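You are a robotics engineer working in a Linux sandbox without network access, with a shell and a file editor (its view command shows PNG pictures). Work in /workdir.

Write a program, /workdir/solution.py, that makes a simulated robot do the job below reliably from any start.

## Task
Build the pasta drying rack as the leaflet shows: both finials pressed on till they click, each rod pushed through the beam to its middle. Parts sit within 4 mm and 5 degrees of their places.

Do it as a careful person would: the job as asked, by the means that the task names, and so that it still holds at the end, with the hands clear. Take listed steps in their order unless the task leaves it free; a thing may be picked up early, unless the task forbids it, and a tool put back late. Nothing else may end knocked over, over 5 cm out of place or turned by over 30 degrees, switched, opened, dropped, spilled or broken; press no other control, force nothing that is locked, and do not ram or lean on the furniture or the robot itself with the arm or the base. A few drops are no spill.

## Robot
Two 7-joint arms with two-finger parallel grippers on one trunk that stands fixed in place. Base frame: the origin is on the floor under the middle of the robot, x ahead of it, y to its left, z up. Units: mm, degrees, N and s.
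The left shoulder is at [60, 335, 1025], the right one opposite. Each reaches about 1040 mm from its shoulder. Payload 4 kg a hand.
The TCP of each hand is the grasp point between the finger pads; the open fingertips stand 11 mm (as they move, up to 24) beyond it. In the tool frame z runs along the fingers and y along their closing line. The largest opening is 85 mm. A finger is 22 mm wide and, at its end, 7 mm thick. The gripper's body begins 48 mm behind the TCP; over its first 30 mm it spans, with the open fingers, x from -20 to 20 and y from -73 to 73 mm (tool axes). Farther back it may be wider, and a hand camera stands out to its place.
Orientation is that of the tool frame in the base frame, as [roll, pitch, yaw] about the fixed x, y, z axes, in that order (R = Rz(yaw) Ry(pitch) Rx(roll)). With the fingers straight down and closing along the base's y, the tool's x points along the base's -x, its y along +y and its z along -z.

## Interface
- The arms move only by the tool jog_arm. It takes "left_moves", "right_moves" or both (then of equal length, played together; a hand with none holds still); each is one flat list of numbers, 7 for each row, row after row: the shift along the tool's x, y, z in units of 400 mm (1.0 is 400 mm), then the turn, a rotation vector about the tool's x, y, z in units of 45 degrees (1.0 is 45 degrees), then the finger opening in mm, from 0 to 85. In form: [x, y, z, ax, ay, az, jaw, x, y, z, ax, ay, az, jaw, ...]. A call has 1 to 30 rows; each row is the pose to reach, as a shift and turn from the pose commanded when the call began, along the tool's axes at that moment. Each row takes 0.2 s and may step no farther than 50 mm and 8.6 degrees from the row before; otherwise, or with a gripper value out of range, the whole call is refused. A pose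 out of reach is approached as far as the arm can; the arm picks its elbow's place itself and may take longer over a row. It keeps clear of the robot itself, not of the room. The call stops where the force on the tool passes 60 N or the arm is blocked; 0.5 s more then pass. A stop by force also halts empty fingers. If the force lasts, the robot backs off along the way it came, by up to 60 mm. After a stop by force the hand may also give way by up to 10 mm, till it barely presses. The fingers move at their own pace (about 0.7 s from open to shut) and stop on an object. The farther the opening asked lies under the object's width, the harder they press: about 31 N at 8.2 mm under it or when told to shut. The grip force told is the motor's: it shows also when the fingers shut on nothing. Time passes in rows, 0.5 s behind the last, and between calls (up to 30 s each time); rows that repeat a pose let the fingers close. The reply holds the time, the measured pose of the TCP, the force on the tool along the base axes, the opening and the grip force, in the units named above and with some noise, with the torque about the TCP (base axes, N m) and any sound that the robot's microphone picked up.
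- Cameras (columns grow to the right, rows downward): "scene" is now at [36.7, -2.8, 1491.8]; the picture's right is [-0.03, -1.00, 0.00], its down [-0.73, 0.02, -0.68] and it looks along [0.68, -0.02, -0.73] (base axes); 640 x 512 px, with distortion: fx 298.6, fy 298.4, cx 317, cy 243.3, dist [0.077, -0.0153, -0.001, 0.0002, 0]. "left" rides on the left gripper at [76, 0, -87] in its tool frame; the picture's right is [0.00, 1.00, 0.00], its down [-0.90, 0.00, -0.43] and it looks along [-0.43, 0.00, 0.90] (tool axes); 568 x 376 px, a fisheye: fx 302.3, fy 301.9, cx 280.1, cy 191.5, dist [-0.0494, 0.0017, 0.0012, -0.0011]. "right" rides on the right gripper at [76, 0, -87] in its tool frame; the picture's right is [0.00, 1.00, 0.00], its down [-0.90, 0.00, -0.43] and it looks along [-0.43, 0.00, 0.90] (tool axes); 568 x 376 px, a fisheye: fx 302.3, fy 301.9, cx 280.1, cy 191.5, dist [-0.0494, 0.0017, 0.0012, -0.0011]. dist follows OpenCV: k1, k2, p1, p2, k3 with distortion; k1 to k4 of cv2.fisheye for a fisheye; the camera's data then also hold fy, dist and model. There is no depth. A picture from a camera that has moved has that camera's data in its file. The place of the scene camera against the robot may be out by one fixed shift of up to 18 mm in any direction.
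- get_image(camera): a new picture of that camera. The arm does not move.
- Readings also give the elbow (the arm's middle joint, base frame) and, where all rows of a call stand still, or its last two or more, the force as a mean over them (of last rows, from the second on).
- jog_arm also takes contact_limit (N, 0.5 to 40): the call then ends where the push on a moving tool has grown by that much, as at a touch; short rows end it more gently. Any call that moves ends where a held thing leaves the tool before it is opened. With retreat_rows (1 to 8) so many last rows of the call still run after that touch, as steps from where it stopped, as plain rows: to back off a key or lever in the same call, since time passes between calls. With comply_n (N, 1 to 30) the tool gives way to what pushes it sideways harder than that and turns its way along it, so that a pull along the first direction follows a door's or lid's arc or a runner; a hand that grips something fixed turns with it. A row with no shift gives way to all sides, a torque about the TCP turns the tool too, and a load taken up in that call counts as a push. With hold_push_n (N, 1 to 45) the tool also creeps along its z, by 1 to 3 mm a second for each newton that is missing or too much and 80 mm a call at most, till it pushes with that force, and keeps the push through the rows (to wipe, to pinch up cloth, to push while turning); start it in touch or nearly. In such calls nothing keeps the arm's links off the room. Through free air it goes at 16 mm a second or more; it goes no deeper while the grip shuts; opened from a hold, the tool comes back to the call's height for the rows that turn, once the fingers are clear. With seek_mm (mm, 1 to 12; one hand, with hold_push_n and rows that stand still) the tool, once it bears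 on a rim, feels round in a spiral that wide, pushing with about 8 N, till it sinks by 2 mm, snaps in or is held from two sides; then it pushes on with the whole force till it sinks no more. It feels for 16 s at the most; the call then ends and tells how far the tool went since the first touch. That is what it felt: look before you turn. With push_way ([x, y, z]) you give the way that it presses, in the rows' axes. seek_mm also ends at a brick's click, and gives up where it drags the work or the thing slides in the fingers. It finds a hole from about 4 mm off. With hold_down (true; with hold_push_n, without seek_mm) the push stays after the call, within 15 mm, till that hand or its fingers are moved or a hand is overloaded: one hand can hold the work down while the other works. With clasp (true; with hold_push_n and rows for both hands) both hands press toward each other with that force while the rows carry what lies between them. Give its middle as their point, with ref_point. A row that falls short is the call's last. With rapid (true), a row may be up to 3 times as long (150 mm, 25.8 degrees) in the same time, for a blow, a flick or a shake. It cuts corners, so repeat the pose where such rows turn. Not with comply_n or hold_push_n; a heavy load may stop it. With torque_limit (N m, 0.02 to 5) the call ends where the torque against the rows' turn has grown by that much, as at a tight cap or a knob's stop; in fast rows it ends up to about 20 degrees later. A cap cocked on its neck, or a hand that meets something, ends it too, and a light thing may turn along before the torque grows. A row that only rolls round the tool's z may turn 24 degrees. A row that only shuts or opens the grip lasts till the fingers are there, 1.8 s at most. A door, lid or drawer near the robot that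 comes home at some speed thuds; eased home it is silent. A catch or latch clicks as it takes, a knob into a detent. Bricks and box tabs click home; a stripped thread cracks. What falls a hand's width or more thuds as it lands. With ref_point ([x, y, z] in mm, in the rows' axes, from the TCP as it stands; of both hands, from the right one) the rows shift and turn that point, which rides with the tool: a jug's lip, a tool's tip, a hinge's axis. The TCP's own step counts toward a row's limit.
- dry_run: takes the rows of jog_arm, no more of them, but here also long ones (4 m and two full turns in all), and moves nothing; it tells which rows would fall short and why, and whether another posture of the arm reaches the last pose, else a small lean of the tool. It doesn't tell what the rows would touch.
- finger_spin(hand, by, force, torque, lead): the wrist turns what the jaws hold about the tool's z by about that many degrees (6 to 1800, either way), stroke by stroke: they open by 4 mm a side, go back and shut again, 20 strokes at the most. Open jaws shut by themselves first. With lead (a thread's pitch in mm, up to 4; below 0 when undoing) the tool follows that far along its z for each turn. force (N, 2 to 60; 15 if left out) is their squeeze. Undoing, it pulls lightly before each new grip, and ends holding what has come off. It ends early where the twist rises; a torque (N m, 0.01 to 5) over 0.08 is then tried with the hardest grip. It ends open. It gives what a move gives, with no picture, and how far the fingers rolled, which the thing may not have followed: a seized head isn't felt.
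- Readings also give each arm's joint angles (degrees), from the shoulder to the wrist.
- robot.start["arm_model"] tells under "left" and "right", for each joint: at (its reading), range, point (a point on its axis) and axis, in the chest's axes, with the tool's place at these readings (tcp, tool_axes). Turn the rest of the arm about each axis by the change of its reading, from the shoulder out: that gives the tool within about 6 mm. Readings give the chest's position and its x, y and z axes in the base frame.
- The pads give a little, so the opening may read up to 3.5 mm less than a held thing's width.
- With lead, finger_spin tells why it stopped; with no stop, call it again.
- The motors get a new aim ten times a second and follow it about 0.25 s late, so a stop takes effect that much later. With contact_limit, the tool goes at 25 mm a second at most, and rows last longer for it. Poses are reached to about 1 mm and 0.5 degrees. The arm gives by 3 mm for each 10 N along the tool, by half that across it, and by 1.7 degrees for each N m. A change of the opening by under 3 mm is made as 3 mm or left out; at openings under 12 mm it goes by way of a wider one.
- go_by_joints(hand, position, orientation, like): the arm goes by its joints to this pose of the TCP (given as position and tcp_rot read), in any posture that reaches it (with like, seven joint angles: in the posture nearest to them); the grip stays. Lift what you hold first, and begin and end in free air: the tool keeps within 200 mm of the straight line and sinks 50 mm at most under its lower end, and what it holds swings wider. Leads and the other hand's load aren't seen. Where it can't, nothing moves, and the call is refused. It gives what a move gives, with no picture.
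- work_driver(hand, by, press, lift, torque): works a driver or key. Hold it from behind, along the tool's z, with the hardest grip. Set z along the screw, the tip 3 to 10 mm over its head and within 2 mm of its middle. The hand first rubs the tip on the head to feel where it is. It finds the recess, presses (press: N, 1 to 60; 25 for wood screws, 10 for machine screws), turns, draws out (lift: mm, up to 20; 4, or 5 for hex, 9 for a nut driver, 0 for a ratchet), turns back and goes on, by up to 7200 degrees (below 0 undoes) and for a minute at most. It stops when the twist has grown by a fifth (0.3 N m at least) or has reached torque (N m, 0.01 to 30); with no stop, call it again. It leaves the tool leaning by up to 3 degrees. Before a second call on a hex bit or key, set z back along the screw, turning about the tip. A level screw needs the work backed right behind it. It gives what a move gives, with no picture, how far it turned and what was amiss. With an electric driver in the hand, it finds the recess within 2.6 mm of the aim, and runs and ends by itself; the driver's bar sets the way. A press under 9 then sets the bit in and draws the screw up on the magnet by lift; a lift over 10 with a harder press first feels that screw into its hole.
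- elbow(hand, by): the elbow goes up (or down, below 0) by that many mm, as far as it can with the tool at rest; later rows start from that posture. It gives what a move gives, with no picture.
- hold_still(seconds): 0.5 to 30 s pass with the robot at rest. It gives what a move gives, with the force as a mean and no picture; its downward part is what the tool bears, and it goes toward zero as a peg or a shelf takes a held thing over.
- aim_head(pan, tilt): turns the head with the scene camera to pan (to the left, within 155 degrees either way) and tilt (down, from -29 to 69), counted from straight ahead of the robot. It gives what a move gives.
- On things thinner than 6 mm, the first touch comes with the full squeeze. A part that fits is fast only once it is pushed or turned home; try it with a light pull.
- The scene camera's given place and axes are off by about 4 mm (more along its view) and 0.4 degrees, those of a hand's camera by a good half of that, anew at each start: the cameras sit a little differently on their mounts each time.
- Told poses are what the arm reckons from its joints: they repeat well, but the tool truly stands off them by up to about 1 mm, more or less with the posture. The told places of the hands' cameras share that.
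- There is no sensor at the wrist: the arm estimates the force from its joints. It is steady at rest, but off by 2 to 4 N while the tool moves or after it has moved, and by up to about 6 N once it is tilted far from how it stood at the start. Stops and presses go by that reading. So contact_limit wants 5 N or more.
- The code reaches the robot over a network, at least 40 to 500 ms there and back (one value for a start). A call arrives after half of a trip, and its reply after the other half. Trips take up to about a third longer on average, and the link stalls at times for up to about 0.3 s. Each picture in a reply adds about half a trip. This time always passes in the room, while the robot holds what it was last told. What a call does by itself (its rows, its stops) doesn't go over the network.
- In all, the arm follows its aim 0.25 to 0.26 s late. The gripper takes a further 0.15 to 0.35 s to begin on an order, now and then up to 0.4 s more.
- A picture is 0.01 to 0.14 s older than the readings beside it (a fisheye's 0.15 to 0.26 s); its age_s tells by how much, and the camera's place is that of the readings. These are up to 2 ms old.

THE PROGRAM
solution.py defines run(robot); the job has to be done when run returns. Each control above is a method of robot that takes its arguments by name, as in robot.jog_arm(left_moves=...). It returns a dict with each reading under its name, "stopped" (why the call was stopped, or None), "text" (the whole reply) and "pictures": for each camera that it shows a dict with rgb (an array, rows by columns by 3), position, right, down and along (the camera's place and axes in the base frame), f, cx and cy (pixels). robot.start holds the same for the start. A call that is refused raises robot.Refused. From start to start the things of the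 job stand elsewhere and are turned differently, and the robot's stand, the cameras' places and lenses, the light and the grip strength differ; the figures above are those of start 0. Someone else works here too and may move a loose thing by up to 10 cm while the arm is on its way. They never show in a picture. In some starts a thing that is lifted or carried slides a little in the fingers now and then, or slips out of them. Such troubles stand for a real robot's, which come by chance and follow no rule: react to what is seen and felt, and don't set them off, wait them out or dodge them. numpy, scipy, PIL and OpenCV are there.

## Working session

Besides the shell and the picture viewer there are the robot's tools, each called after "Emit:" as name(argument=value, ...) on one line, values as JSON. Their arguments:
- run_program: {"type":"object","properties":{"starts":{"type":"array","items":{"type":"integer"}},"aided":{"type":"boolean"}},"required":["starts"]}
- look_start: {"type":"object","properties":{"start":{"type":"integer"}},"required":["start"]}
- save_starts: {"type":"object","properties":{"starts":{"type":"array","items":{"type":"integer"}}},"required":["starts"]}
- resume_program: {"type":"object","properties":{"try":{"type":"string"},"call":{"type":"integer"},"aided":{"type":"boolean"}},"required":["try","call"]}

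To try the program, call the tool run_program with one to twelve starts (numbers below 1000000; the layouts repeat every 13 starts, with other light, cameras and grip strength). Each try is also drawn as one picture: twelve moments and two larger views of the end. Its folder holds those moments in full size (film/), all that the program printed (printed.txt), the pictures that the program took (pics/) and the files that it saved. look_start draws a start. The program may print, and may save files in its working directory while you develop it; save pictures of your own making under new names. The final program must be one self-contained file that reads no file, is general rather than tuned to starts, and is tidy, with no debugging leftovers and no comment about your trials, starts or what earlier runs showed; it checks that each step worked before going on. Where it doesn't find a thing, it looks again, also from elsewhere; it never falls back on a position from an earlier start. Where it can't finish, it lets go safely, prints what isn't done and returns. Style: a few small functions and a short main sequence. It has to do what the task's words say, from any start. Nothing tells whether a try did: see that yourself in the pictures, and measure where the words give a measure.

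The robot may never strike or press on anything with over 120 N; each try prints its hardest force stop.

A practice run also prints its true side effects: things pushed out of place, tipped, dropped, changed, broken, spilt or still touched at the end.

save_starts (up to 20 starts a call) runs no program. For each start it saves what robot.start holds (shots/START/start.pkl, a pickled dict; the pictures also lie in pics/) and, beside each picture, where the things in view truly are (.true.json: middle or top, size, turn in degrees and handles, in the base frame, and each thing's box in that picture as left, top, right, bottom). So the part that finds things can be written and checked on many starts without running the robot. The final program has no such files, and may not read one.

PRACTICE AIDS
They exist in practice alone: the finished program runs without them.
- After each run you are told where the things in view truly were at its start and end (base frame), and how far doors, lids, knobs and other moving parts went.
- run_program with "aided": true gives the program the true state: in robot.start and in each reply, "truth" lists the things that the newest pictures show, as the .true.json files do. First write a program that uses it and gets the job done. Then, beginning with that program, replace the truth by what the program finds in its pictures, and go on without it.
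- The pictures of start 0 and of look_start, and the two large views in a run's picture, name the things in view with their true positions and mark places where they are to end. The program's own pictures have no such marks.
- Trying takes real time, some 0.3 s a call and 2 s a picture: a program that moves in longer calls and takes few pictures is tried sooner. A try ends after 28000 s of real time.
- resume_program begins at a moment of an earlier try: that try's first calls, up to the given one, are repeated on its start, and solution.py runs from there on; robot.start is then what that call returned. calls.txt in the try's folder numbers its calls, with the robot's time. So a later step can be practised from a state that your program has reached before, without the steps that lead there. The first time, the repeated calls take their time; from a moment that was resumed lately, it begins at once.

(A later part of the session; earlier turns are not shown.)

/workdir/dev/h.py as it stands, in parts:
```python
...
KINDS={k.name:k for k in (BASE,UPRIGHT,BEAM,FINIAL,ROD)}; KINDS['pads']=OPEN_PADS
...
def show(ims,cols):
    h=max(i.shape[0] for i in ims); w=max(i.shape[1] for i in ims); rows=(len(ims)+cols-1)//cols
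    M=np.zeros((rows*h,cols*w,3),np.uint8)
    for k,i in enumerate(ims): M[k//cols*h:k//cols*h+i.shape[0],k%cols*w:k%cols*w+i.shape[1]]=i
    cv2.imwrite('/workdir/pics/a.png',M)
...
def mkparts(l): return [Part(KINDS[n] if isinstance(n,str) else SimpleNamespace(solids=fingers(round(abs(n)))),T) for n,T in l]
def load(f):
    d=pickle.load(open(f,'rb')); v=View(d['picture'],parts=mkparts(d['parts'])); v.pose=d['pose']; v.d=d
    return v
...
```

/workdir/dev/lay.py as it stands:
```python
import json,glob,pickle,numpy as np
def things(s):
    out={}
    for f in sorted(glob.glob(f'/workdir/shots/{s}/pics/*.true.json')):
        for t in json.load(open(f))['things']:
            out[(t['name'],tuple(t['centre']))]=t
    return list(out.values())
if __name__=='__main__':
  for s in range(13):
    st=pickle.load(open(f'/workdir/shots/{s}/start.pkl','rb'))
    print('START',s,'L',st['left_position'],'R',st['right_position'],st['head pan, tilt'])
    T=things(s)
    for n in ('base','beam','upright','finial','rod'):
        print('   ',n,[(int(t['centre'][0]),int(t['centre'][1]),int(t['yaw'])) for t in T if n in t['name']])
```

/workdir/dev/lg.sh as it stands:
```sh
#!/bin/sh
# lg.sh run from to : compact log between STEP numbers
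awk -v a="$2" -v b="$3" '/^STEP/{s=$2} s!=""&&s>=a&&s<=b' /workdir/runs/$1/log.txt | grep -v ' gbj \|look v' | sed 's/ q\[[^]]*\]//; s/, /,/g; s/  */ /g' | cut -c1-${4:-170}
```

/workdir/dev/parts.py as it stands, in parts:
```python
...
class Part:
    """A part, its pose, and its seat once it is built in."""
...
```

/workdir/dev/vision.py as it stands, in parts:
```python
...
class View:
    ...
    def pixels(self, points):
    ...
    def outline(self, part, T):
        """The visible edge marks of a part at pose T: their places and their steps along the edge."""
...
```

```bash
cd /workdir; sh dev/lg.sh 024_start1 3 4 200 | head -120; ls -la --time-style=full-iso runs/024_start*/log.txt
```

```text
STEP 3 finial 126
 263.2 l move [522.4,149.7,805.0] F[0.7,0.4,1.0] w44.0/0.2 e[0.1,0.3,0.7,-0.1,-0.1,0.4] 
 T bea [805,-45,932] 75 0 [917,947]
 fit v22 finial share 1.00 weak 1.00 d[2.1,1.7,0.3,0.0,-0.0,-0.0] at [524.0,151.5,754.3]
 265.6 l move [523.8,151.6,806.2] F[-0.4,1.3,0.1] w44.0/0.1 e[0.1,-0.1,-0.4,-0.1,0.2,-0.3] 
 267.8 l move [524.3,151.1,767.8] F[0.1,-0.3,0.4] w44.0/0.1 e[0.1,0.5,0.1,0.2,-0.1,-0.0] cl 
 269.3 l move [524.3,151.2,768.0] F[0.1,-0.1,0.9] w27.6/43.0 
 271.2 l move [523.5,152.6,858.4] F[1.1,-0.1,-0.3] w27.6/42.9 e[0.2,-1.2,-0.5,0.1,-0.1,-0.0] 
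 278.9 l move [807.5,110.3,1046.3] F[-0.8,1.8,-3.0] w27.6/43.0 e[0.3,0.2,-1.1,0.0,0.5,0.3] 
 T bea [805,-45,932] 75 0 [917,947] | fin [807,110,1032] 158 1 [1018,1046]
 fit v23 beam share 0.64 weak 0.34 d[3.0,-0.8,-0.2,0.0,-0.1,-0.6] at [806.9,-44.3,931.8]
 fit v23 finial share 0.96 weak 0.90 d[-0.9,-0.3,-0.9,0.0,-0.1,0.0] at [806.6,110.8,1032.5]
 fit v23 finial share 1.00 weak 1.00 d[-0.4,-0.5,-1.5,0.1,-0.1,0.1] at [806.6,110.9,1033.3]
 282.2 l move [848.0,100.5,996.2] F[-0.9,0.8,-1.3] w27.6/42.7 e[0.9,-0.9,0.6,-0.0,-0.0,0.3] 
 T bea [805,-45,932] 75 0 [917,947] | fin [847,101,982] 158 0 [968,996]
 fit v24 beam share 0.86 weak 0.69 d[-1.6,0.3,0.5,-0.0,0.0,0.6] at [805.2,-44.1,932.5]
 fit v24 finial share 0.96 weak 0.89 d[0.1,-0.1,0.1,0.0,0.0,0.0] at [846.8,101.3,982.9]
 fit v24 finial share 0.92 weak 0.77 d[-0.1,-0.1,0.1,0.0,0.4,0.0] at [846.8,101.3,982.8]
 284.7 l move [842.9,100.6,996.7] F[-0.1,0.2,-1.7] w27.6/43.3 e[-0.6,0.1,-0.4,-0.1,-0.1,-0.3] 
 T bea [805,-45,932] 75 0 [917,947] | fin [842,100,982] 159 1 [969,996]
 fit v25 beam share 0.88 weak 0.76 d[0.2,0.1,0.5,-0.0,-0.0,0.1] at [805.4,-44.0,932.5]
 fit v25 finial share 0.99 weak 0.99 d[0.1,0.0,-0.2,0.0,0.0,0.0] at [841.9,101.0,983.3]
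 fit v25 finial share 0.99 weak 0.98 d[0.2,0.1,-0.6,-0.0,0.9,-0.0] at [842.0,101.0,983.7]
 287.3 l move [843.9,100.3,996.3] F[-0.4,1.5,-2.1] w27.6/42.6 e[0.1,0.3,0.4,0.2,-0.1,-0.0] 
 289.2 l move [843.7,100.6,976.1] F[-0.2,2.4,1.9] w27.6/43.7 e[2.1,0.0,-2.9,-0.1,0.0,-0.2] cl 
 290.7 l move [843.8,100.5,976.0] F[-0.4,2.5,6.0] w27.6/42.4 e[2.4,0.1,-3.1,-0.1,0.3,-0.2] 
 292.2 l move [843.7,100.2,975.9] F[-0.1,1.6,9.8] w27.6/42.8 e[2.4,0.4,-3.1,-0.0,0.4,0.3] 
 293.7 l move [843.6,100.5,975.7] F[0.1,1.9,14.3] w27.6/43.2 e[2.2,0.1,-3.1,-0.2,0.2,0.1] 
 295.2 l move [843.9,100.3,974.6] F[0.9,1.5,16.0] w27.6/43.1 e[1.9,0.3,-2.2,0.4,0.4,-0.1] {'heard': 'snap'}
 296.3 l move [844.0,101.4,974.7] F[-0.8,1.0,0.2] w27.6/42.4 e[-8.5,-1.1,11.6,-0.1,-0.9,0.0] 
 297.6 l move [843.7,101.3,971.5] F[0.2,1.6,-1.8] w44.4/0.1 
 300.1 l move [783.3,116.8,1065.6] F[0.8,0.5,-2.1] w44.0/0.0 e[0.1,-0.2,-0.4,0.1,-0.2,0.1] 
 T bea [805,-45,932] 75 0 [917,947] | fin [843,100,961] 158 0 [947,975]
 fit v26 beam share 0.88 weak 0.72 d[0.2,-0.4,0.0,0.0,-0.0,-0.1] at [805.6,-44.4,932.0]
 fit v26 finial share 0.75 weak 0.53 d[-0.3,-0.1,0.3,0.0,0.1,-0.0] at [842.8,100.7,961.4]
STEP 4 finial 158
 313.3 l move [607.6,-349.3,806.2] F[-0.7,2.2,-0.5] w44.0/0.0 e[0.7,0.3,-0.3,0.3,0.1,0.1] 
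 T bea [805,-45,932] 75 0 [917,947] | fin [843,100,961] 158 0 [947,975]
 fit v27 finial share 0.96 weak 0.91 d[0.7,-3.4,0.2,0.0,0.0,-0.0] at [608.6,-352.4,754.2]
 315.7 l move [608.2,-352.6,805.3] F[0.2,0.0,-2.5] w44.0/0.0 e[-0.2,0.4,0.4,-0.1,0.1,-0.4] 
 317.9 l move [609.6,-351.7,768.2] F[0.8,1.3,-1.7] w44.0/0.1 e[-0.0,-1.1,-0.7,-0.2,-0.2,0.1] cl 
 319.4 l move [609.3,-352.1,768.3] F[-0.3,2.3,-2.6] w27.2/43.1 
 321.3 l move [608.5,-352.8,858.0] F[0.7,-0.3,-2.8] w27.2/43.2 e[0.5,0.2,0.1,-0.2,-0.1,0.2] 
 330.2 l move [724.7,-178.7,1036.3] F[0.4,0.8,-0.3] w27.2/43.1 e[-0.4,0.2,0.1,0.3,0.3,-0.2] 
 T bea [805,-45,932] 75 0 [917,947] | fin [843,100,961] 158 0 [947,975] | fin [726,-178,1022] -86 1 [1008,1036]
 fit v28 beam share 0.84 weak 0.74 d[0.0,-1.0,1.1,-0.0,-0.0,-0.0] at [805.6,-45.5,933.1]
 fit v28 finial share 0.59 weak 0.43 d[-0.2,-0.1,-0.1,0.0,-0.0,0.0] at [724.7,-178.6,1022.9]
 fit v28 finial share 0.69 weak 0.47 d[-1.7,-0.2,2.0,0.0,0.7,0.0] at [725.4,-178.7,1020.4]
 333.3 l move [768.5,-190.8,997.5] F[-0.4,2.0,-1.7] w27.2/43.0 e[0.1,-0.0,0.4,0.1,-0.0,0.1] 
 T bea [805,-45,932] 75 0 [917,947] | fin [843,100,961] 158 0 [947,975] | fin [769,-190,983] -86 0 [969,997]
 fit v29 beam share 0.55 weak 0.46 d[1.7,-0.2,0.2,-0.0,0.0,1.6] at [807.3,-45.6,932.2]
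 fit v29 finial share 0.75 weak 0.67 d[0.4,-0.1,0.4,0.0,0.0,0.0] at [768.5,-190.8,984.3]
 fit v29 finial share 0.88 weak 0.73 d[-1.5,-0.2,2.3,0.0,1.1,0.0] at [769.0,-190.9,981.6]
 336.0 l move [772.6,-191.5,999.6] F[0.4,1.2,-2.0] w27.2/42.5 e[-0.4,-0.3,-0.6,-0.2,0.1,-0.4] 
 T bea [805,-45,932] 75 0 [917,947] | fin [843,100,961] 158 0 [947,975] | fin [774,-191,985] -84 1 [971,998]
 fit v30 beam share 0.29 weak 0.24 d[1.5,-0.3,0.1,-0.0,0.0,1.2] at [808.8,-45.9,932.1]
TROUBLE the beam is not where it should be
 339.3 l move [724.8,-178.7,1036.6] F[-0.1,0.9,-0.3] w27.2/42.3 e[-0.1,0.2,-0.0,0.3,-0.3,0.1] 
 EXC swing Refused it found no way there; nothing moved
 T bea [805,-45,932] 75 0 [917,947] | fin [843,100,961] 158 0 [947,975] | fin [651,287,1069] 82 47 [1047,1092]
 T bea [805,-45,932] 75 0 [917,947] | fin [843,100,961] 158 0 [947,975] | fin [414,401,1020] 102 47 [998,1042]
 T bea [805,-45,932] 75 0 [917,947] | fin [843,100,961] 158 0 [947,975] | fin [414,401,1020] 102 47 [998,1042]
 fit v32 base share 0.95 weak 0.89 d[-2.5,-1.7,0.0,-0.0,-0.1,1.0] at [804.2,-43.6,753.5]
 fit v31 rod share 0.98 weak 0.92 d[2.7,0.1,0.0,0.0,-0.0,-0.6] at [708.1,233.6,756.0]
 fit v33 rod share 1.00 weak 1.00 d[1.3,-0.9,0.0,-0.0,-0.0,-0.7] at [738.8,-457.6,756.0]
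 fit v31 rod share 1.00 weak 1.00 d[-1.1,-1.5,-0.0,-0.0,0.0,-0.7] at [672.1,309.6,756.0]
 fit v33 rod share 1.00 weak 1.00 d[-0.6,-0.3,-0.0,0.0,0.0,-0.6] at [762.2,-377.0,756.0]
 fit v31 rod share 0.98 weak 0.89 d[-0.1,-1.5,-0.0,-0.0,0.0,-0.5] at [653.4,347.2,756.0]
 fit v33 rod share 0.89 weak 0.48 d[-0.2,-1.3,0.0,-0.0,-0.0,-0.6] at [727.0,-497.9,756.0]
 fit v31 rod share 0.96 weak 0.81 d[-0.2,-1.8,-0.0,-0.0,0.0,-0.6] at [690.4,271.7,756.0]
 fit v33 rod share 0.91 weak 0.59 d[0.2,-0.5,0.0,0.0,-0.0,-0.8] at [750.3,-417.2,756.0]
STEP 4 finial 197
 406.1 l move [724.3,-177.9,1040.6] F[-0.4,1.1,-0.4] w26.7/42.3 e[0.5,-0.3,-0.0,-0.1,-0.0,0.0] 
 T bea [805,-45,932] 75 0 [917,947] | fin [843,100,961] 158 0 [947,975] | fin [724,-177,1024] -89 4 [1008,1039]
 fit v34 beam share 0.81 weak 0.69 d[1.5,-1.9,0.9,-0.0,-0.0,-0.3] at [805.5,-45.4,932.9]
 fit v34 finial share 0.71 weak 0.49 d[-0.9,-0.0,-0.8,0.0,-0.1,0.0] at [723.7,-177.5,1024.1]
 fit v34 finial share 0.71 weak 0.46 d[-0.9,-0.0,-1.0,0.0,-0.7,0.0] at [723.4,-177.5,1024.2]
 409.5 l move [768.5,-190.7,1000.1] F[0.4,0.5,0.0] w26.7/42.6 e[-0.3,-0.3,0.1,0.4,0.3,0.1] 
 T bea [805,-45,932] 75 0 [917,947] | fin [843,100,961] 158 0 [947,975] | fin [769,-189,983] -88 4 [968,998]
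 fit v35 beam share 0.48 weak 0.40 d[2.0,-0.2,0.2,-0.0,0.0,1.9] at [807.5,-45.6,932.2]
TROUBLE the beam is not where it should be
 412.7 l move [723.9,-178.3,1040.9] F[-0.9,1.7,-2.5] w26.7/42.4 e[0.5,0.2,-0.4,-0.1,-0.0,0.0] 
 420.8 l move [609.7,-353.1,791.3] F[-0.6,0.9,-2.5] w26.7/42.8 e[0.7,-1.2,-0.3,-0.2,0.2,-0.0] 
 422.7 l move [608.7,-353.3,771.2] F[1.3,1.3,-0.3] w26.7/42.6 e[0.6,-0.2,-0.2,-0.1,-0.0,0.2] cl 
 424.0 l move [608.6,-353.4,770.1] F[-0.8,0.9,-1.9] w44.4/0.0 
 425.7 l move [608.0,-352.5,861.2] F[0.6,0.8,-1.7] w44.4/0.0 e[-0.0,0.4,-0.9,0.3,-0.0,-0.1] 
 435.9 l move [638.2,265.7,1080.0] F[1.4,0.7,0.0] w84.8/0.0 
 T bea [805,-45,932] 75 0 [917,947] | fin [843,100,961] 158 0 [947,975]
 T bea [805,-45,932] 75 0 [917,947] | fin [843,100,961] 158 0 [947,975]
 T bea [805,-45,932] 75 0 [917,947] | fin [843,100,961] 158 0 [947,975]
 fit v37 base share 0.99 weak 0.97 d[-2.7,0.9,0.0,-0.0,-0.1,1.0] at [804.0,-43.5,753.5]
 fit v37 finial share 1.00 weak 1.00 d[0.5,-1.2,0.1,-0.0,-0.0,-0.0] at [608.4,-349.8,754.1]
 fit v36 rod share 0.97 weak 0.88 d[0.9,-0.4,0.0,0.0,-0.0,-0.6] at [708.8,233.1,756.0]
 fit v36 rod share 0.98 weak 0.92 d[2.1,0.2,0.0,0.0,-0.0,-0.5] at [653.0,346.4,756.0]
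 fit v38 rod share 1.00 weak 1.00 d[-0.8,-1.0,0.0,0.0,0.0,-0.6] at [739.1,-457.7,756.0]
 fit v38 rod share 1.00 weak 1.00 d[-0.3,-0.1,-0.0,-0.0,0.0,-0.6] at [762.4,-376.9,756.0]
 fit v36 rod share 1.00 weak 1.00 d[-0.4,-1.8,-0.0,-0.0,0.0,-0.5] at [672.9,309.4,756.0]
 fit v38 rod share 0.95 weak 0.76 d[-0.0,-1.4,0.0,-0.0,-0.0,-0.7] at [727.2,-498.0,756.0]
 fit v36 rod share 0.93 weak 0.67 d[0.1,-1.4,-0.0,0.0,-0.0,-0.7] at [693.2,272.2,756.0]
 fit v38 rod share 0.96 weak 0.80 d[-1.4,-0.9,-0.0,0.0,0.0,-0.5] at [751.2,-417.6,756.0]
STEP 4 finial 231
 467.9 r move [608.4,-349.4,805.2] F[1.4,-0.7,0.7] w44.4/0.1 e[-0.1,-0.4,0.4,0.1,-0.2,-0.1] 
 T bea [805,-45,932] 75 0 [917,947] | fin [843,100,961] 158 0 [947,975]
 fit v39 finial share 0.91 weak 0.80 d[-0.8,-3.9,0.1,-0.0,-0.0,0.0] at [607.6,-353.7,754.1]
 470.3 r move [607.3,-353.7,806.3] F[2.2,-0.2,0.5] w44.4/0.2 e[0.2,-0.1,-0.7,0.0,-0.1,-0.0] 
 472.5 r move [608.2,-353.7,767.3] F[0.8,-0.7,1.2] w44.4/0.0 e[0.3,0.2,0.6,0.0,-0.1,-0.0] cl 
 474.3 r move [607.9,-353.7,767.2] F[0.8,-0.8,1.3] w27.6/43.2 
 477.1 r move [607.1,-353.8,856.7] F[0.7,-0.9,0.1] w27.6/43.3 e[-0.9,-0.1,0.5,0.0,0.0,-0.0] 
 EXC swing Refused it found no way there; nothing moved
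 EXC swing Refused it found no way there; nothing moved
 486.3 r move [733.2,-180.2,1046.8] F[1.0,-1.2,-0.4] w27.6/42.6 e[0.6,-0.0,-1.0,0.1,0.4,0.2] 
 T bea [805,-45,932] 75 0 [917,947] | fin [843,100,961] 158 0 [947,975] | fin [734,-181,1033] 169 1 [1019,1047]
 fit v40 beam share 0.47 weak 0.26 d[0.9,-4.0,0.3,-0.0,0.0,1.4] at [804.6,-47.4,932.3]
TROUBLE the beam is not where it should be
 EXC swing Refused it found no way there; nothing moved
 EXC swing Refused it found no way there; nothing moved
-rw-r--r-- 1 agent agent  33950 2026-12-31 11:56:31.127125176 +0000 runs/024_start1/log.txt
-rw-r--r-- 1 agent agent  98903 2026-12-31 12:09:55.592363194 +0000 runs/024_start12/log.txt
-rw-r--r-- 1 agent agent 221546 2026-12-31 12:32:10.866320589 +0000 runs/024_start4/log.txt
-rw-r--r-- 1 agent agent  29205 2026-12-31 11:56:50.266231146 +0000 runs/024_start7/log.txt
```

```bash
cd /workdir; cat dev/h.py dev/t18.py
```

```text
import sys,pickle,glob,json,time,os
sys.path.insert(0,'/workdir/dev')
exec(''.join(open('/workdir/dev/%s.py'%n).read() for n in ('core','parts','vision','job','act')))
from lay import things
np.set_printoptions(precision=2,suppress=True,linewidth=200)
KINDS={k.name:k for k in (BASE,UPRIGHT,BEAM,FINIAL,ROD)}; KINDS['pads']=OPEN_PADS
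def start(s): return pickle.load(open(f'/workdir/shots/{s}/start.pkl','rb'))
def draw(v,items,sc=2,crop=None):
    im=cv2.resize(np.clip(v.rgb,0,255).astype(np.uint8)[...,::-1],None,fx=sc,fy=sc,interpolation=cv2.INTER_CUBIC)
    for part,T,col in items:
        p,_=v.outline(part,T)
        if len(p):
          for u in (v.pixels(p)+.5)*sc-.5: cv2.circle(im,(int(u[0]*16),int(u[1]*16)),14,col,-1,cv2.LINE_AA,4)
    if crop: im=im[int(crop[1]*sc):int(crop[3]*sc),int(crop[0]*sc):int(crop[2]*sc)]
    return im
def show(ims,cols):
    h=max(i.shape[0] for i in ims); w=max(i.shape[1] for i in ims); rows=(len(ims)+cols-1)//cols
    M=np.zeros((rows*h,cols*w,3),np.uint8)
    for k,i in enumerate(ims): M[k//cols*h:k//cols*h+i.shape[0],k%cols*w:k%cols*w+i.shape[1]]=i
    cv2.imwrite('/workdir/pics/a.png',M)
def six(T): return np.concatenate([T[:3,3],turn_of(T)])
def mkparts(l): return [Part(KINDS[n] if isinstance(n,str) else SimpleNamespace(solids=fingers(round(abs(n)))),T) for n,T in l]
def load(f):
    d=pickle.load(open(f,'rb')); v=View(d['picture'],parts=mkparts(d['parts'])); v.pose=d['pose']; v.d=d
    return v
class FakeRobot:
    class Refused(Exception): pass
    def __init__(self,s): self.start=start(s)
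def fake(s,log=False):
    """Cell whose arms move by the model alone."""
    c=Cell.__new__(Cell); r=c.robot=FakeRobot(s); c.loose=[]; c.built=[]
    c.arms=L,R=Arm(r,'left'),Arm(r,'right'); L.other,R.other=R,L
    c.table=find_table([View(r.start['pictures']['scene'])]); c.fixed=furniture(c.table); c.path=[]
    def setq(a,q):
        a.q=q; (at,),(Rm,),_,_=a.forward(q[None]); a.pose=frame(at,Rm[:,2],Rm[:,0]); c.path.append((a.side[0],*at.round().astype(int).tolist()))
        if a.part: a.part.pose=a.pose@a.held
    for a in c.arms: a.swing=lambda q,a=a:setq(a,q)
    c.setq=setq
    return c
from t17 import *
c=setup(10); print(six(c.rack), six(c.table))
for p in c.loose:
    if p.kind in(UPRIGHT,BEAM,FINIAL): print(p.kind.name,p.pose[:3,3],p.pose[:3,:3]@p.kind.lead)
for p in c.loose:
  if p.kind is UPRIGHT:
    for a in c.arms:
      for g in UPRIGHT.grips+[(-35,0,0),(-15,-20,0)]:
        po=taking(p.pose,UPRIGHT,g); held=inv(po[2])@p.pose
        print(p.pose[:2,3],a.side,g,c.fingers_fit(po[2],40,p),round(c.reach(a,po)[0],0),[round(plan_seating(c,a,UPRIGHT,held,s)[0],0) for _,s in STEPS[:2]],round(np.linalg.norm(apply(po[2],-310*Z)-a.points[1])))
```

```bash
cd /workdir/dev; cat > sv.py <<'E'
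# sv.py run view... : draw saved views with their fits (red = before, green = after)
from h import *
ims=[]
for a in sys.argv[2:]:
    run,n=(a.split(':') if ':' in a else (sys.argv[1],a))
    v=load(f'/workdir/runs/{run}/v{int(n):03d}.pkl'); items=[]
    for f in v.d['fits']:
        v.parts=mkparts(f['parts']); p=Part(KINDS[f['name']],f['after'])
        items.append((p,f['after'],(0,255,0),v.parts))
    im=cv2.resize(np.clip(v.rgb,0,255).astype(np.uint8)[...,::-1],None,fx=1.6,fy=1.6,interpolation=cv2.INTER_CUBIC)
    for p,T,col,parts in items:
        v.parts=parts; pts,_=v.outline(p,T)
        for u in (v.pixels(pts)+.5)*1.6-.5 if len(pts) else []: cv2.circle(im,(int(u[0]*16),int(u[1]*16)),14,col,-1,cv2.LINE_AA,4)
    cv2.putText(im,a,(5,20),0,0.7,(0,255,255),2); ims.append(im)
show(ims,2)
E
python sv.py 024_start1 28 29 30 40
```

```text
(no output)
```

View /workdir/pics/a.png

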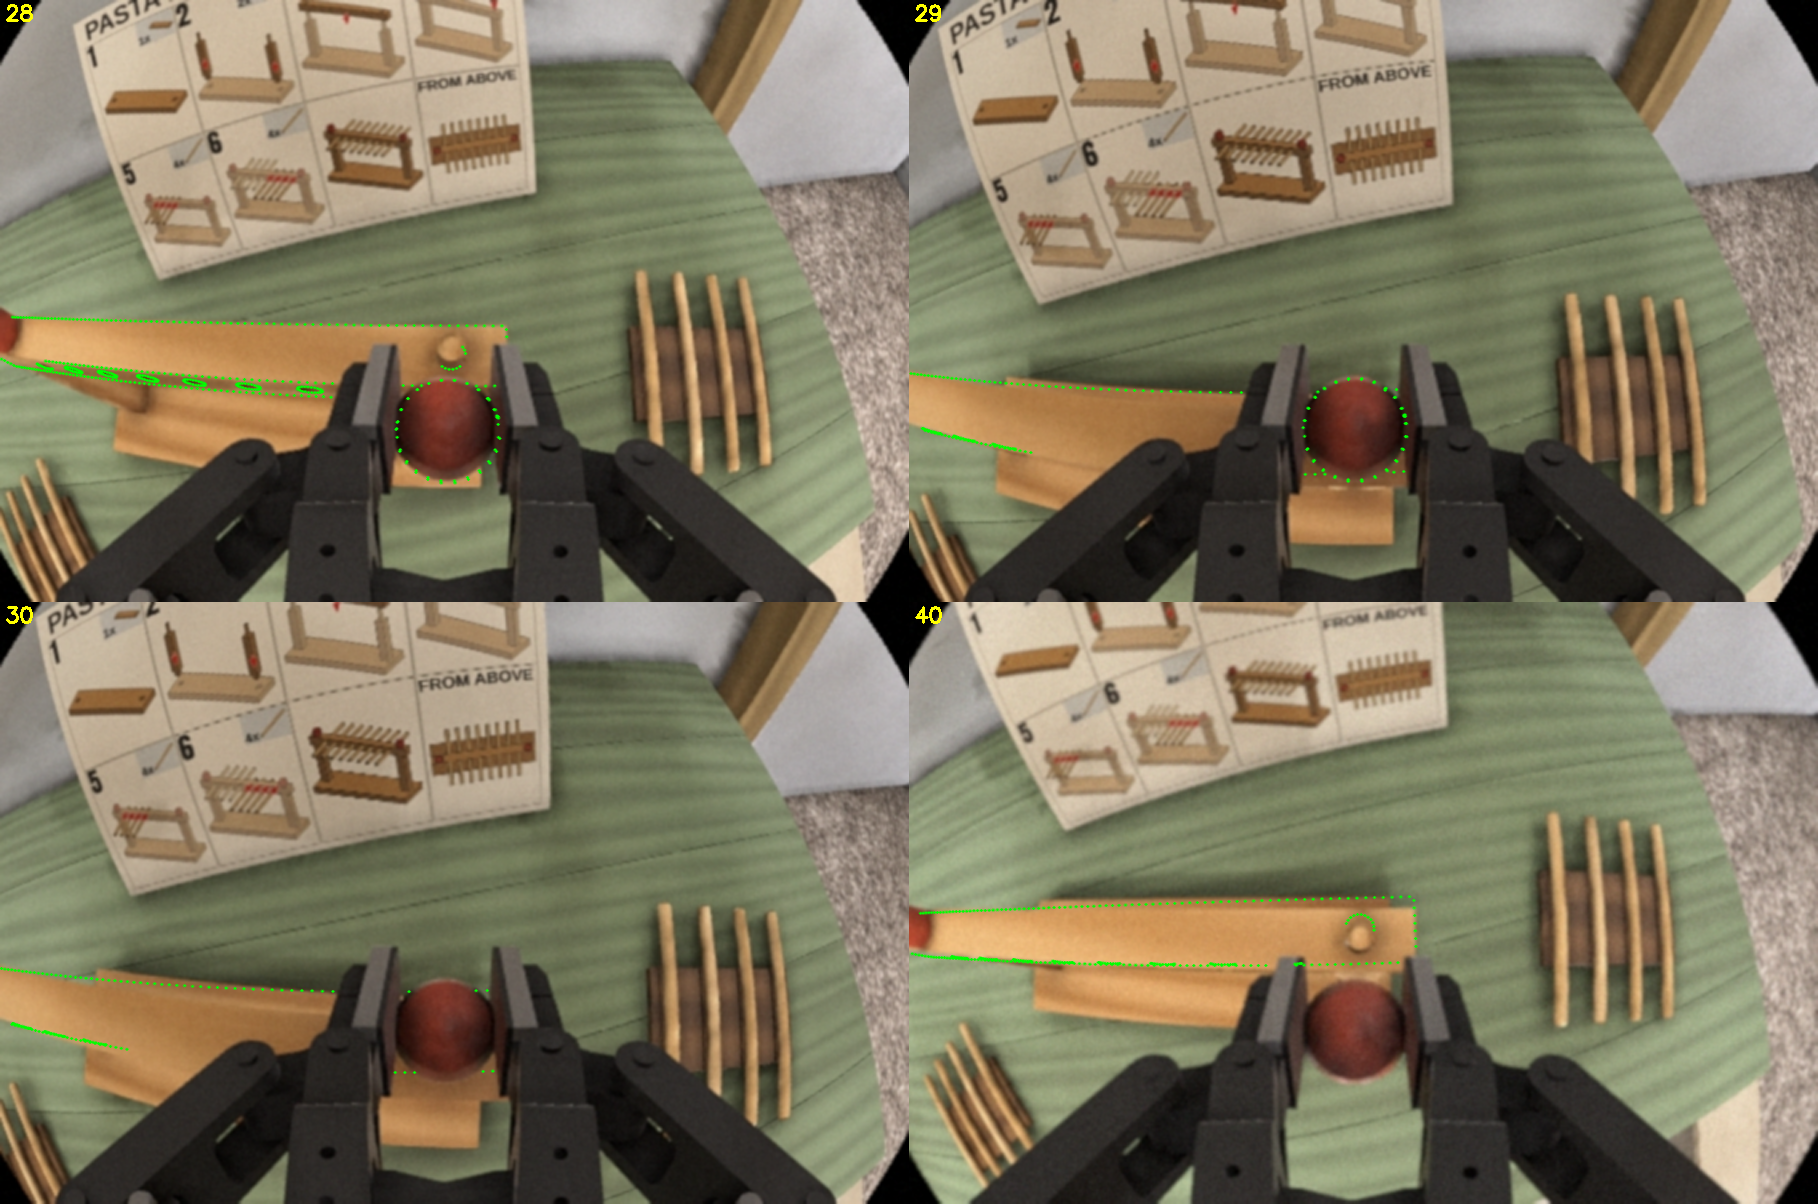

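```bash
cd /workdir; sh dev/lg.sh 024_start7 3 4 170 | grep -v ' rod share' | head -90
```

```text
STEP 3 finial 124
 318.9 l move [527.3,11.8,805.3] F[-2.2,1.8,-2.0] w43.9/0.1 e[-0.7,0.6,-0.2,-0.1,0.1,-0.0] 
 T bea [831,-152,932] 97 0 [917,947]
 fit v21 finial share 1.00 weak 1.00 d[0.2,2.9,0.3,-0.0,-0.0,0.0] at [528.2,15.3,754.3]
 321.8 l move [528.5,15.3,805.2] F[-0.4,1.0,-1.5] w43.9/0.0 e[-0.1,-0.0,0.7,-0.1,0.0,-0.1] 
 324.1 l move [527.1,15.8,768.0] F[-1.6,1.3,-2.9] w43.9/0.1 e[-0.8,-0.5,-0.8,0.2,0.2,0.1] cl 
 325.8 l move [527.5,15.8,768.5] F[-0.2,1.1,-2.0] w27.6/41.9 
 327.8 l move [529.6,15.0,857.7] F[-1.2,2.2,-2.9] w27.6/41.7 e[1.1,0.3,0.9,0.0,-0.4,-0.0] 
 334.3 l move [777.4,-8.8,1045.7] F[-1.7,1.8,-2.5] w27.6/41.4 e[0.4,-0.1,-0.1,0.1,0.1,-0.1] 
 T bea [831,-152,932] 97 0 [917,947] | fin [779,-9,1031] -45 0 [1017,1045]
 fit v22 beam share 0.87 weak 0.56 d[0.7,2.4,-1.1,0.0,-0.1,0.1] at [831.3,-150.8,930.9]
 fit v22 finial share 0.96 weak 0.89 d[0.4,-0.4,0.4,0.0,0.0,0.0] at [777.9,-8.3,1032.0]
 fit v22 finial share 0.96 weak 0.87 d[0.4,-0.5,0.4,0.1,0.2,0.1] at [778.0,-8.1,1032.0]
 338.0 l move [810.3,-2.9,994.8] F[-1.0,1.3,-1.3] w27.6/41.4 e[-1.2,0.1,0.0,0.0,-0.0,0.0] 
 T bea [831,-152,932] 97 0 [917,947] | fin [812,-2,981] -45 0 [967,994]
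 fit v23 beam share 0.90 weak 0.83 d[-0.7,0.1,0.1,-0.0,-0.0,0.2] at [830.6,-150.8,932.1]
 fit v23 finial share 0.87 weak 0.79 d[0.2,0.0,0.1,0.0,0.0,0.0] at [811.2,-1.8,981.4]
 fit v23 finial share 0.75 weak 0.49 d[-3.9,-0.0,3.6,0.0,-3.2,0.0] at [809.1,-2.0,976.2]
 341.0 l move [809.7,-3.5,997.3] F[-0.6,2.4,-1.8] w27.6/41.8 e[0.1,0.9,-0.8,-0.0,0.1,0.2] 
 343.1 l move [810.7,-2.6,976.7] F[-2.4,0.0,5.4] w27.6/41.6 e[3.0,0.1,-3.0,-0.2,-0.2,0.1] cl 
 344.8 l move [810.3,-2.2,976.6] F[-1.5,0.4,7.5] w27.6/41.9 e[2.6,-0.3,-3.0,-0.2,0.4,-0.2] 
 346.4 l move [809.9,-2.5,976.6] F[-1.8,2.2,10.2] w27.6/41.5 e[2.3,-0.1,-3.3,0.1,0.4,-0.0] 
 348.0 l move [809.7,-2.3,975.7] F[-0.3,0.8,12.6] w27.6/41.5 e[1.6,-0.3,-2.7,0.3,0.4,-0.1] {'heard': 'snap'}
 349.5 l move [810.5,-2.5,975.5] F[-0.4,2.3,2.0] w27.6/41.6 e[-5.9,0.3,9.6,0.0,-0.8,0.1] 
 351.3 l move [809.8,-2.5,975.5] F[-0.8,1.1,-2.0] w44.5/0.0 
 353.8 l move [748.8,-10.4,1061.8] F[0.4,0.8,-1.0] w44.5/0.0 e[-2.2,-0.8,3.6,-0.1,-0.7,0.1] 
 T bea [831,-152,932] 97 0 [917,947] | fin [811,-3,961] -45 0 [947,975]
 fit v24 beam share 0.87 weak 0.67 d[0.1,-0.3,-0.4,0.1,0.0,-0.0] at [830.7,-151.0,931.6]
 fit v24 finial share 1.00 weak 1.00 d[-0.7,-0.1,0.1,0.0,0.1,0.0] at [810.1,-2.4,960.9]
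STEP 4 finial 153
 381.0 r move [524.4,-197.4,805.4] F[1.0,0.2,0.6] w44.5/0.2 e[-0.2,-0.7,-0.0,-0.0,0.1,0.2] 
 T bea [831,-152,932] 97 0 [917,947] | fin [811,-3,961] -45 0 [947,975]
 fit v25 finial share 0.88 weak 0.74 d[1.2,1.0,0.1,0.0,0.0,-0.0] at [526.2,-196.1,754.0]
 384.0 r move [526.7,-195.8,805.5] F[0.5,0.1,0.9] w44.5/0.0 e[0.2,0.5,0.1,0.1,0.1,-0.1] 
 386.3 r move [526.7,-196.4,767.0] F[0.4,-0.2,1.4] w44.5/0.1 e[-0.6,0.4,0.2,0.2,0.1,-0.1] cl 
 387.9 r move [526.5,-196.2,767.2] F[0.5,-0.2,1.5] w26.8/41.2 
 390.1 r move [525.9,-195.2,857.8] F[1.3,-0.1,0.2] w26.8/40.9 e[0.9,-0.1,0.3,0.1,-0.1,-0.1] 
 399.3 r move [817.2,-292.4,1045.3] F[-1.4,-0.3,0.0] w26.8/42.0 e[0.2,-0.1,-0.0,0.1,-0.1,-0.1] 
 T bea [831,-152,932] 97 0 [917,947] | fin [811,-3,961] -45 0 [947,975] | fin [818,-293,1032] -119 0 [1018,1046]
 fit v26 beam share 0.43 weak 0.29 d[3.1,-2.6,0.1,-0.0,0.0,1.4] at [833.8,-153.6,932.1]
TROUBLE the beam is not where it should be
 418.5 l move [643.3,214.1,1080.1] F[-2.3,0.7,0.2] w85.2/0.0 
 T bea [831,-152,932] 97 0 [917,947] | fin [811,-3,961] -45 0 [947,975] | fin [277,-371,1018] 76 35 [997,1040]
 T bea [831,-152,932] 97 0 [917,947] | fin [811,-3,961] -45 0 [947,975] | fin [573,-105,1042] 79 50 [1020,1064]
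 T bea [831,-152,932] 97 0 [917,947] | fin [811,-3,961] -45 0 [947,975] | fin [572,-426,1042] 79 50 [1020,1064]
 fit v28 base share 0.93 weak 0.81 d[-3.9,1.2,-0.0,-0.0,-0.0,-1.1] at [830.0,-152.7,753.5]
STEP 4 finial 189
 471.2 r move [816.9,-305.9,1044.2] F[-1.2,2.2,0.8] w26.8/41.8 e[0.2,0.1,1.8,0.2,-0.1,-0.2] 
 T bea [831,-152,932] 97 0 [917,947] | fin [811,-3,961] -45 0 [947,975] | fin [818,-306,1032] -99 1 [1018,1046]
 fit v30 beam share 0.49 weak 0.28 d[3.0,-1.0,0.3,-0.0,0.0,1.3] at [832.9,-153.7,932.3]
TROUBLE the beam is not where it should be
 480.8 r move [526.3,-196.2,787.1] F[0.8,0.8,1.5] w26.8/41.7 e[-0.3,0.1,0.3,0.3,0.1,-0.1] 
 482.6 r move [526.7,-196.6,767.3] F[-0.1,0.8,0.4] w26.8/41.5 e[-0.6,0.4,-0.2,-0.2,-0.2,0.0] cl 
 484.1 r move [526.7,-196.5,767.6] F[-0.2,0.7,0.6] w44.9/0.0 
 485.5 r move [525.3,-196.2,858.1] F[0.5,1.3,0.3] w44.9/0.0 e[0.4,-0.9,-0.4,0.1,0.0,-0.3] 
 T bea [831,-152,932] 97 0 [917,947] | fin [811,-3,961] -45 0 [947,975]
 513.6 r move [563.8,-105.4,1051.2] F[0.0,0.1,0.6] w84.8/0.0 
 T bea [831,-152,932] 97 0 [917,947] | fin [811,-3,961] -45 0 [947,975]
 T bea [831,-152,932] 97 0 [917,947] | fin [811,-3,961] -45 0 [947,975]
 fit v32 base share 1.00 weak 0.98 d[-3.7,-0.9,0.2,0.0,-0.1,-1.1] at [830.2,-152.3,753.7]
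 fit v33 finial share 1.00 weak 1.00 d[-0.1,-2.8,-0.1,-0.0,0.0,0.0] at [526.2,-197.9,753.9]
STEP 4 finial 217
 547.9 r move [526.2,-198.3,805.1] F[0.4,0.7,2.2] w44.9/0.0 e[-0.5,0.3,0.1,0.1,0.0,0.2] 
 T bea [831,-152,932] 97 0 [917,947] | fin [811,-3,961] -45 0 [947,975]
 fit v34 finial share 0.00 weak 0.00 d[-4.5,-0.1,0.0,-0.0,-0.0,0.0] at [521.6,-198.0,753.9]
TROUBLE the finial is not where it should be
```

```bash
cd /workdir; grep -n 'STEP\|TROUBLE\|heard\|HEARD\|EXC' runs/024_start4/log.txt | sed 's/ q\[[^]]*\]//; s/, /,/g; s/  */ /g' | cut -c1-150
```

```text
31:STEP 0 upright 16
44: EXC swing Refused it found no way there; nothing moved
46: EXC swing Refused it found no way there; nothing moved
70:STEP 1 upright 45
82: EXC move Trouble the right hand has lost its part
83:TROUBLE the right hand has lost its part
166:STEP 1 upright 99
173:TROUBLE the upright is not where it should be
203:STEP 1 upright 120
214: EXC swing Refused it found no way there; nothing moved
215: EXC swing Refused it found no way there; nothing moved
239:STEP 2 beam 146
276:STEP 3 finial 173
308: 422.9 l move [837.6,108.8,975.3] F[0.4,1.1,13.5] w27.7/42.4 e[1.9,-0.3,-2.3,0.4,0.2,-0.2] {'heard': 'snap'}
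316:STEP 4 finial 203
345: 465.5 l move [751.5,-179.2,974.6] F[1.2,1.5,14.0] w27.7/42.5 e[1.9,-0.5,-2.2,-0.0,0.1,0.1] {'heard': 'snap'}
353:STEP 5 rod 230
507:STEP 6 rod 337
568:STEP 7 rod 380
630:STEP 8 rod 424
673:STEP 9 rod 454
776:STEP 10 rod 530
854:STEP 11 rod 588
930:STEP 12 rod 642
950:TROUBLE the rod is not as it was in the hand
951: EXC swing Refused it found no way there; nothing moved
953: EXC swing Refused it found no way there; nothing moved
972:STEP 12 rod 677
975: EXC swing Refused it found no way there; nothing moved
977: EXC swing Refused it found no way there; nothing moved
1049: 1171.9 r move [697.0,-118.9,947.8] F[-4.2,-6.2,1.6] w11.5/42.8 e[-0.1,-1.4,-0.9,0.4,0.0,-0.2] {'heard': 'pop'}
1050: HEARD snap
1084:STEP 3 finial 749
1125:TROUBLE the finial is not where it should be
1138:STEP 3 finial 795
1147:STEP 4 finial 801
1187:STEP 7 rod 835
1203:TROUBLE the rod is not where it should be
1219:STEP 7 rod 860
1252:STEP 8 rod 884
1330:STEP 9 rod 944
1416:STEP 5 rod 997
1471:STEP 6 rod 1038
1502:STEP 10 rod 1060
1541:STEP 11 rod 1089
1606:STEP 10 rod 1126
1633:STEP 7 rod 1132
1688:STEP 10 rod 1173
```

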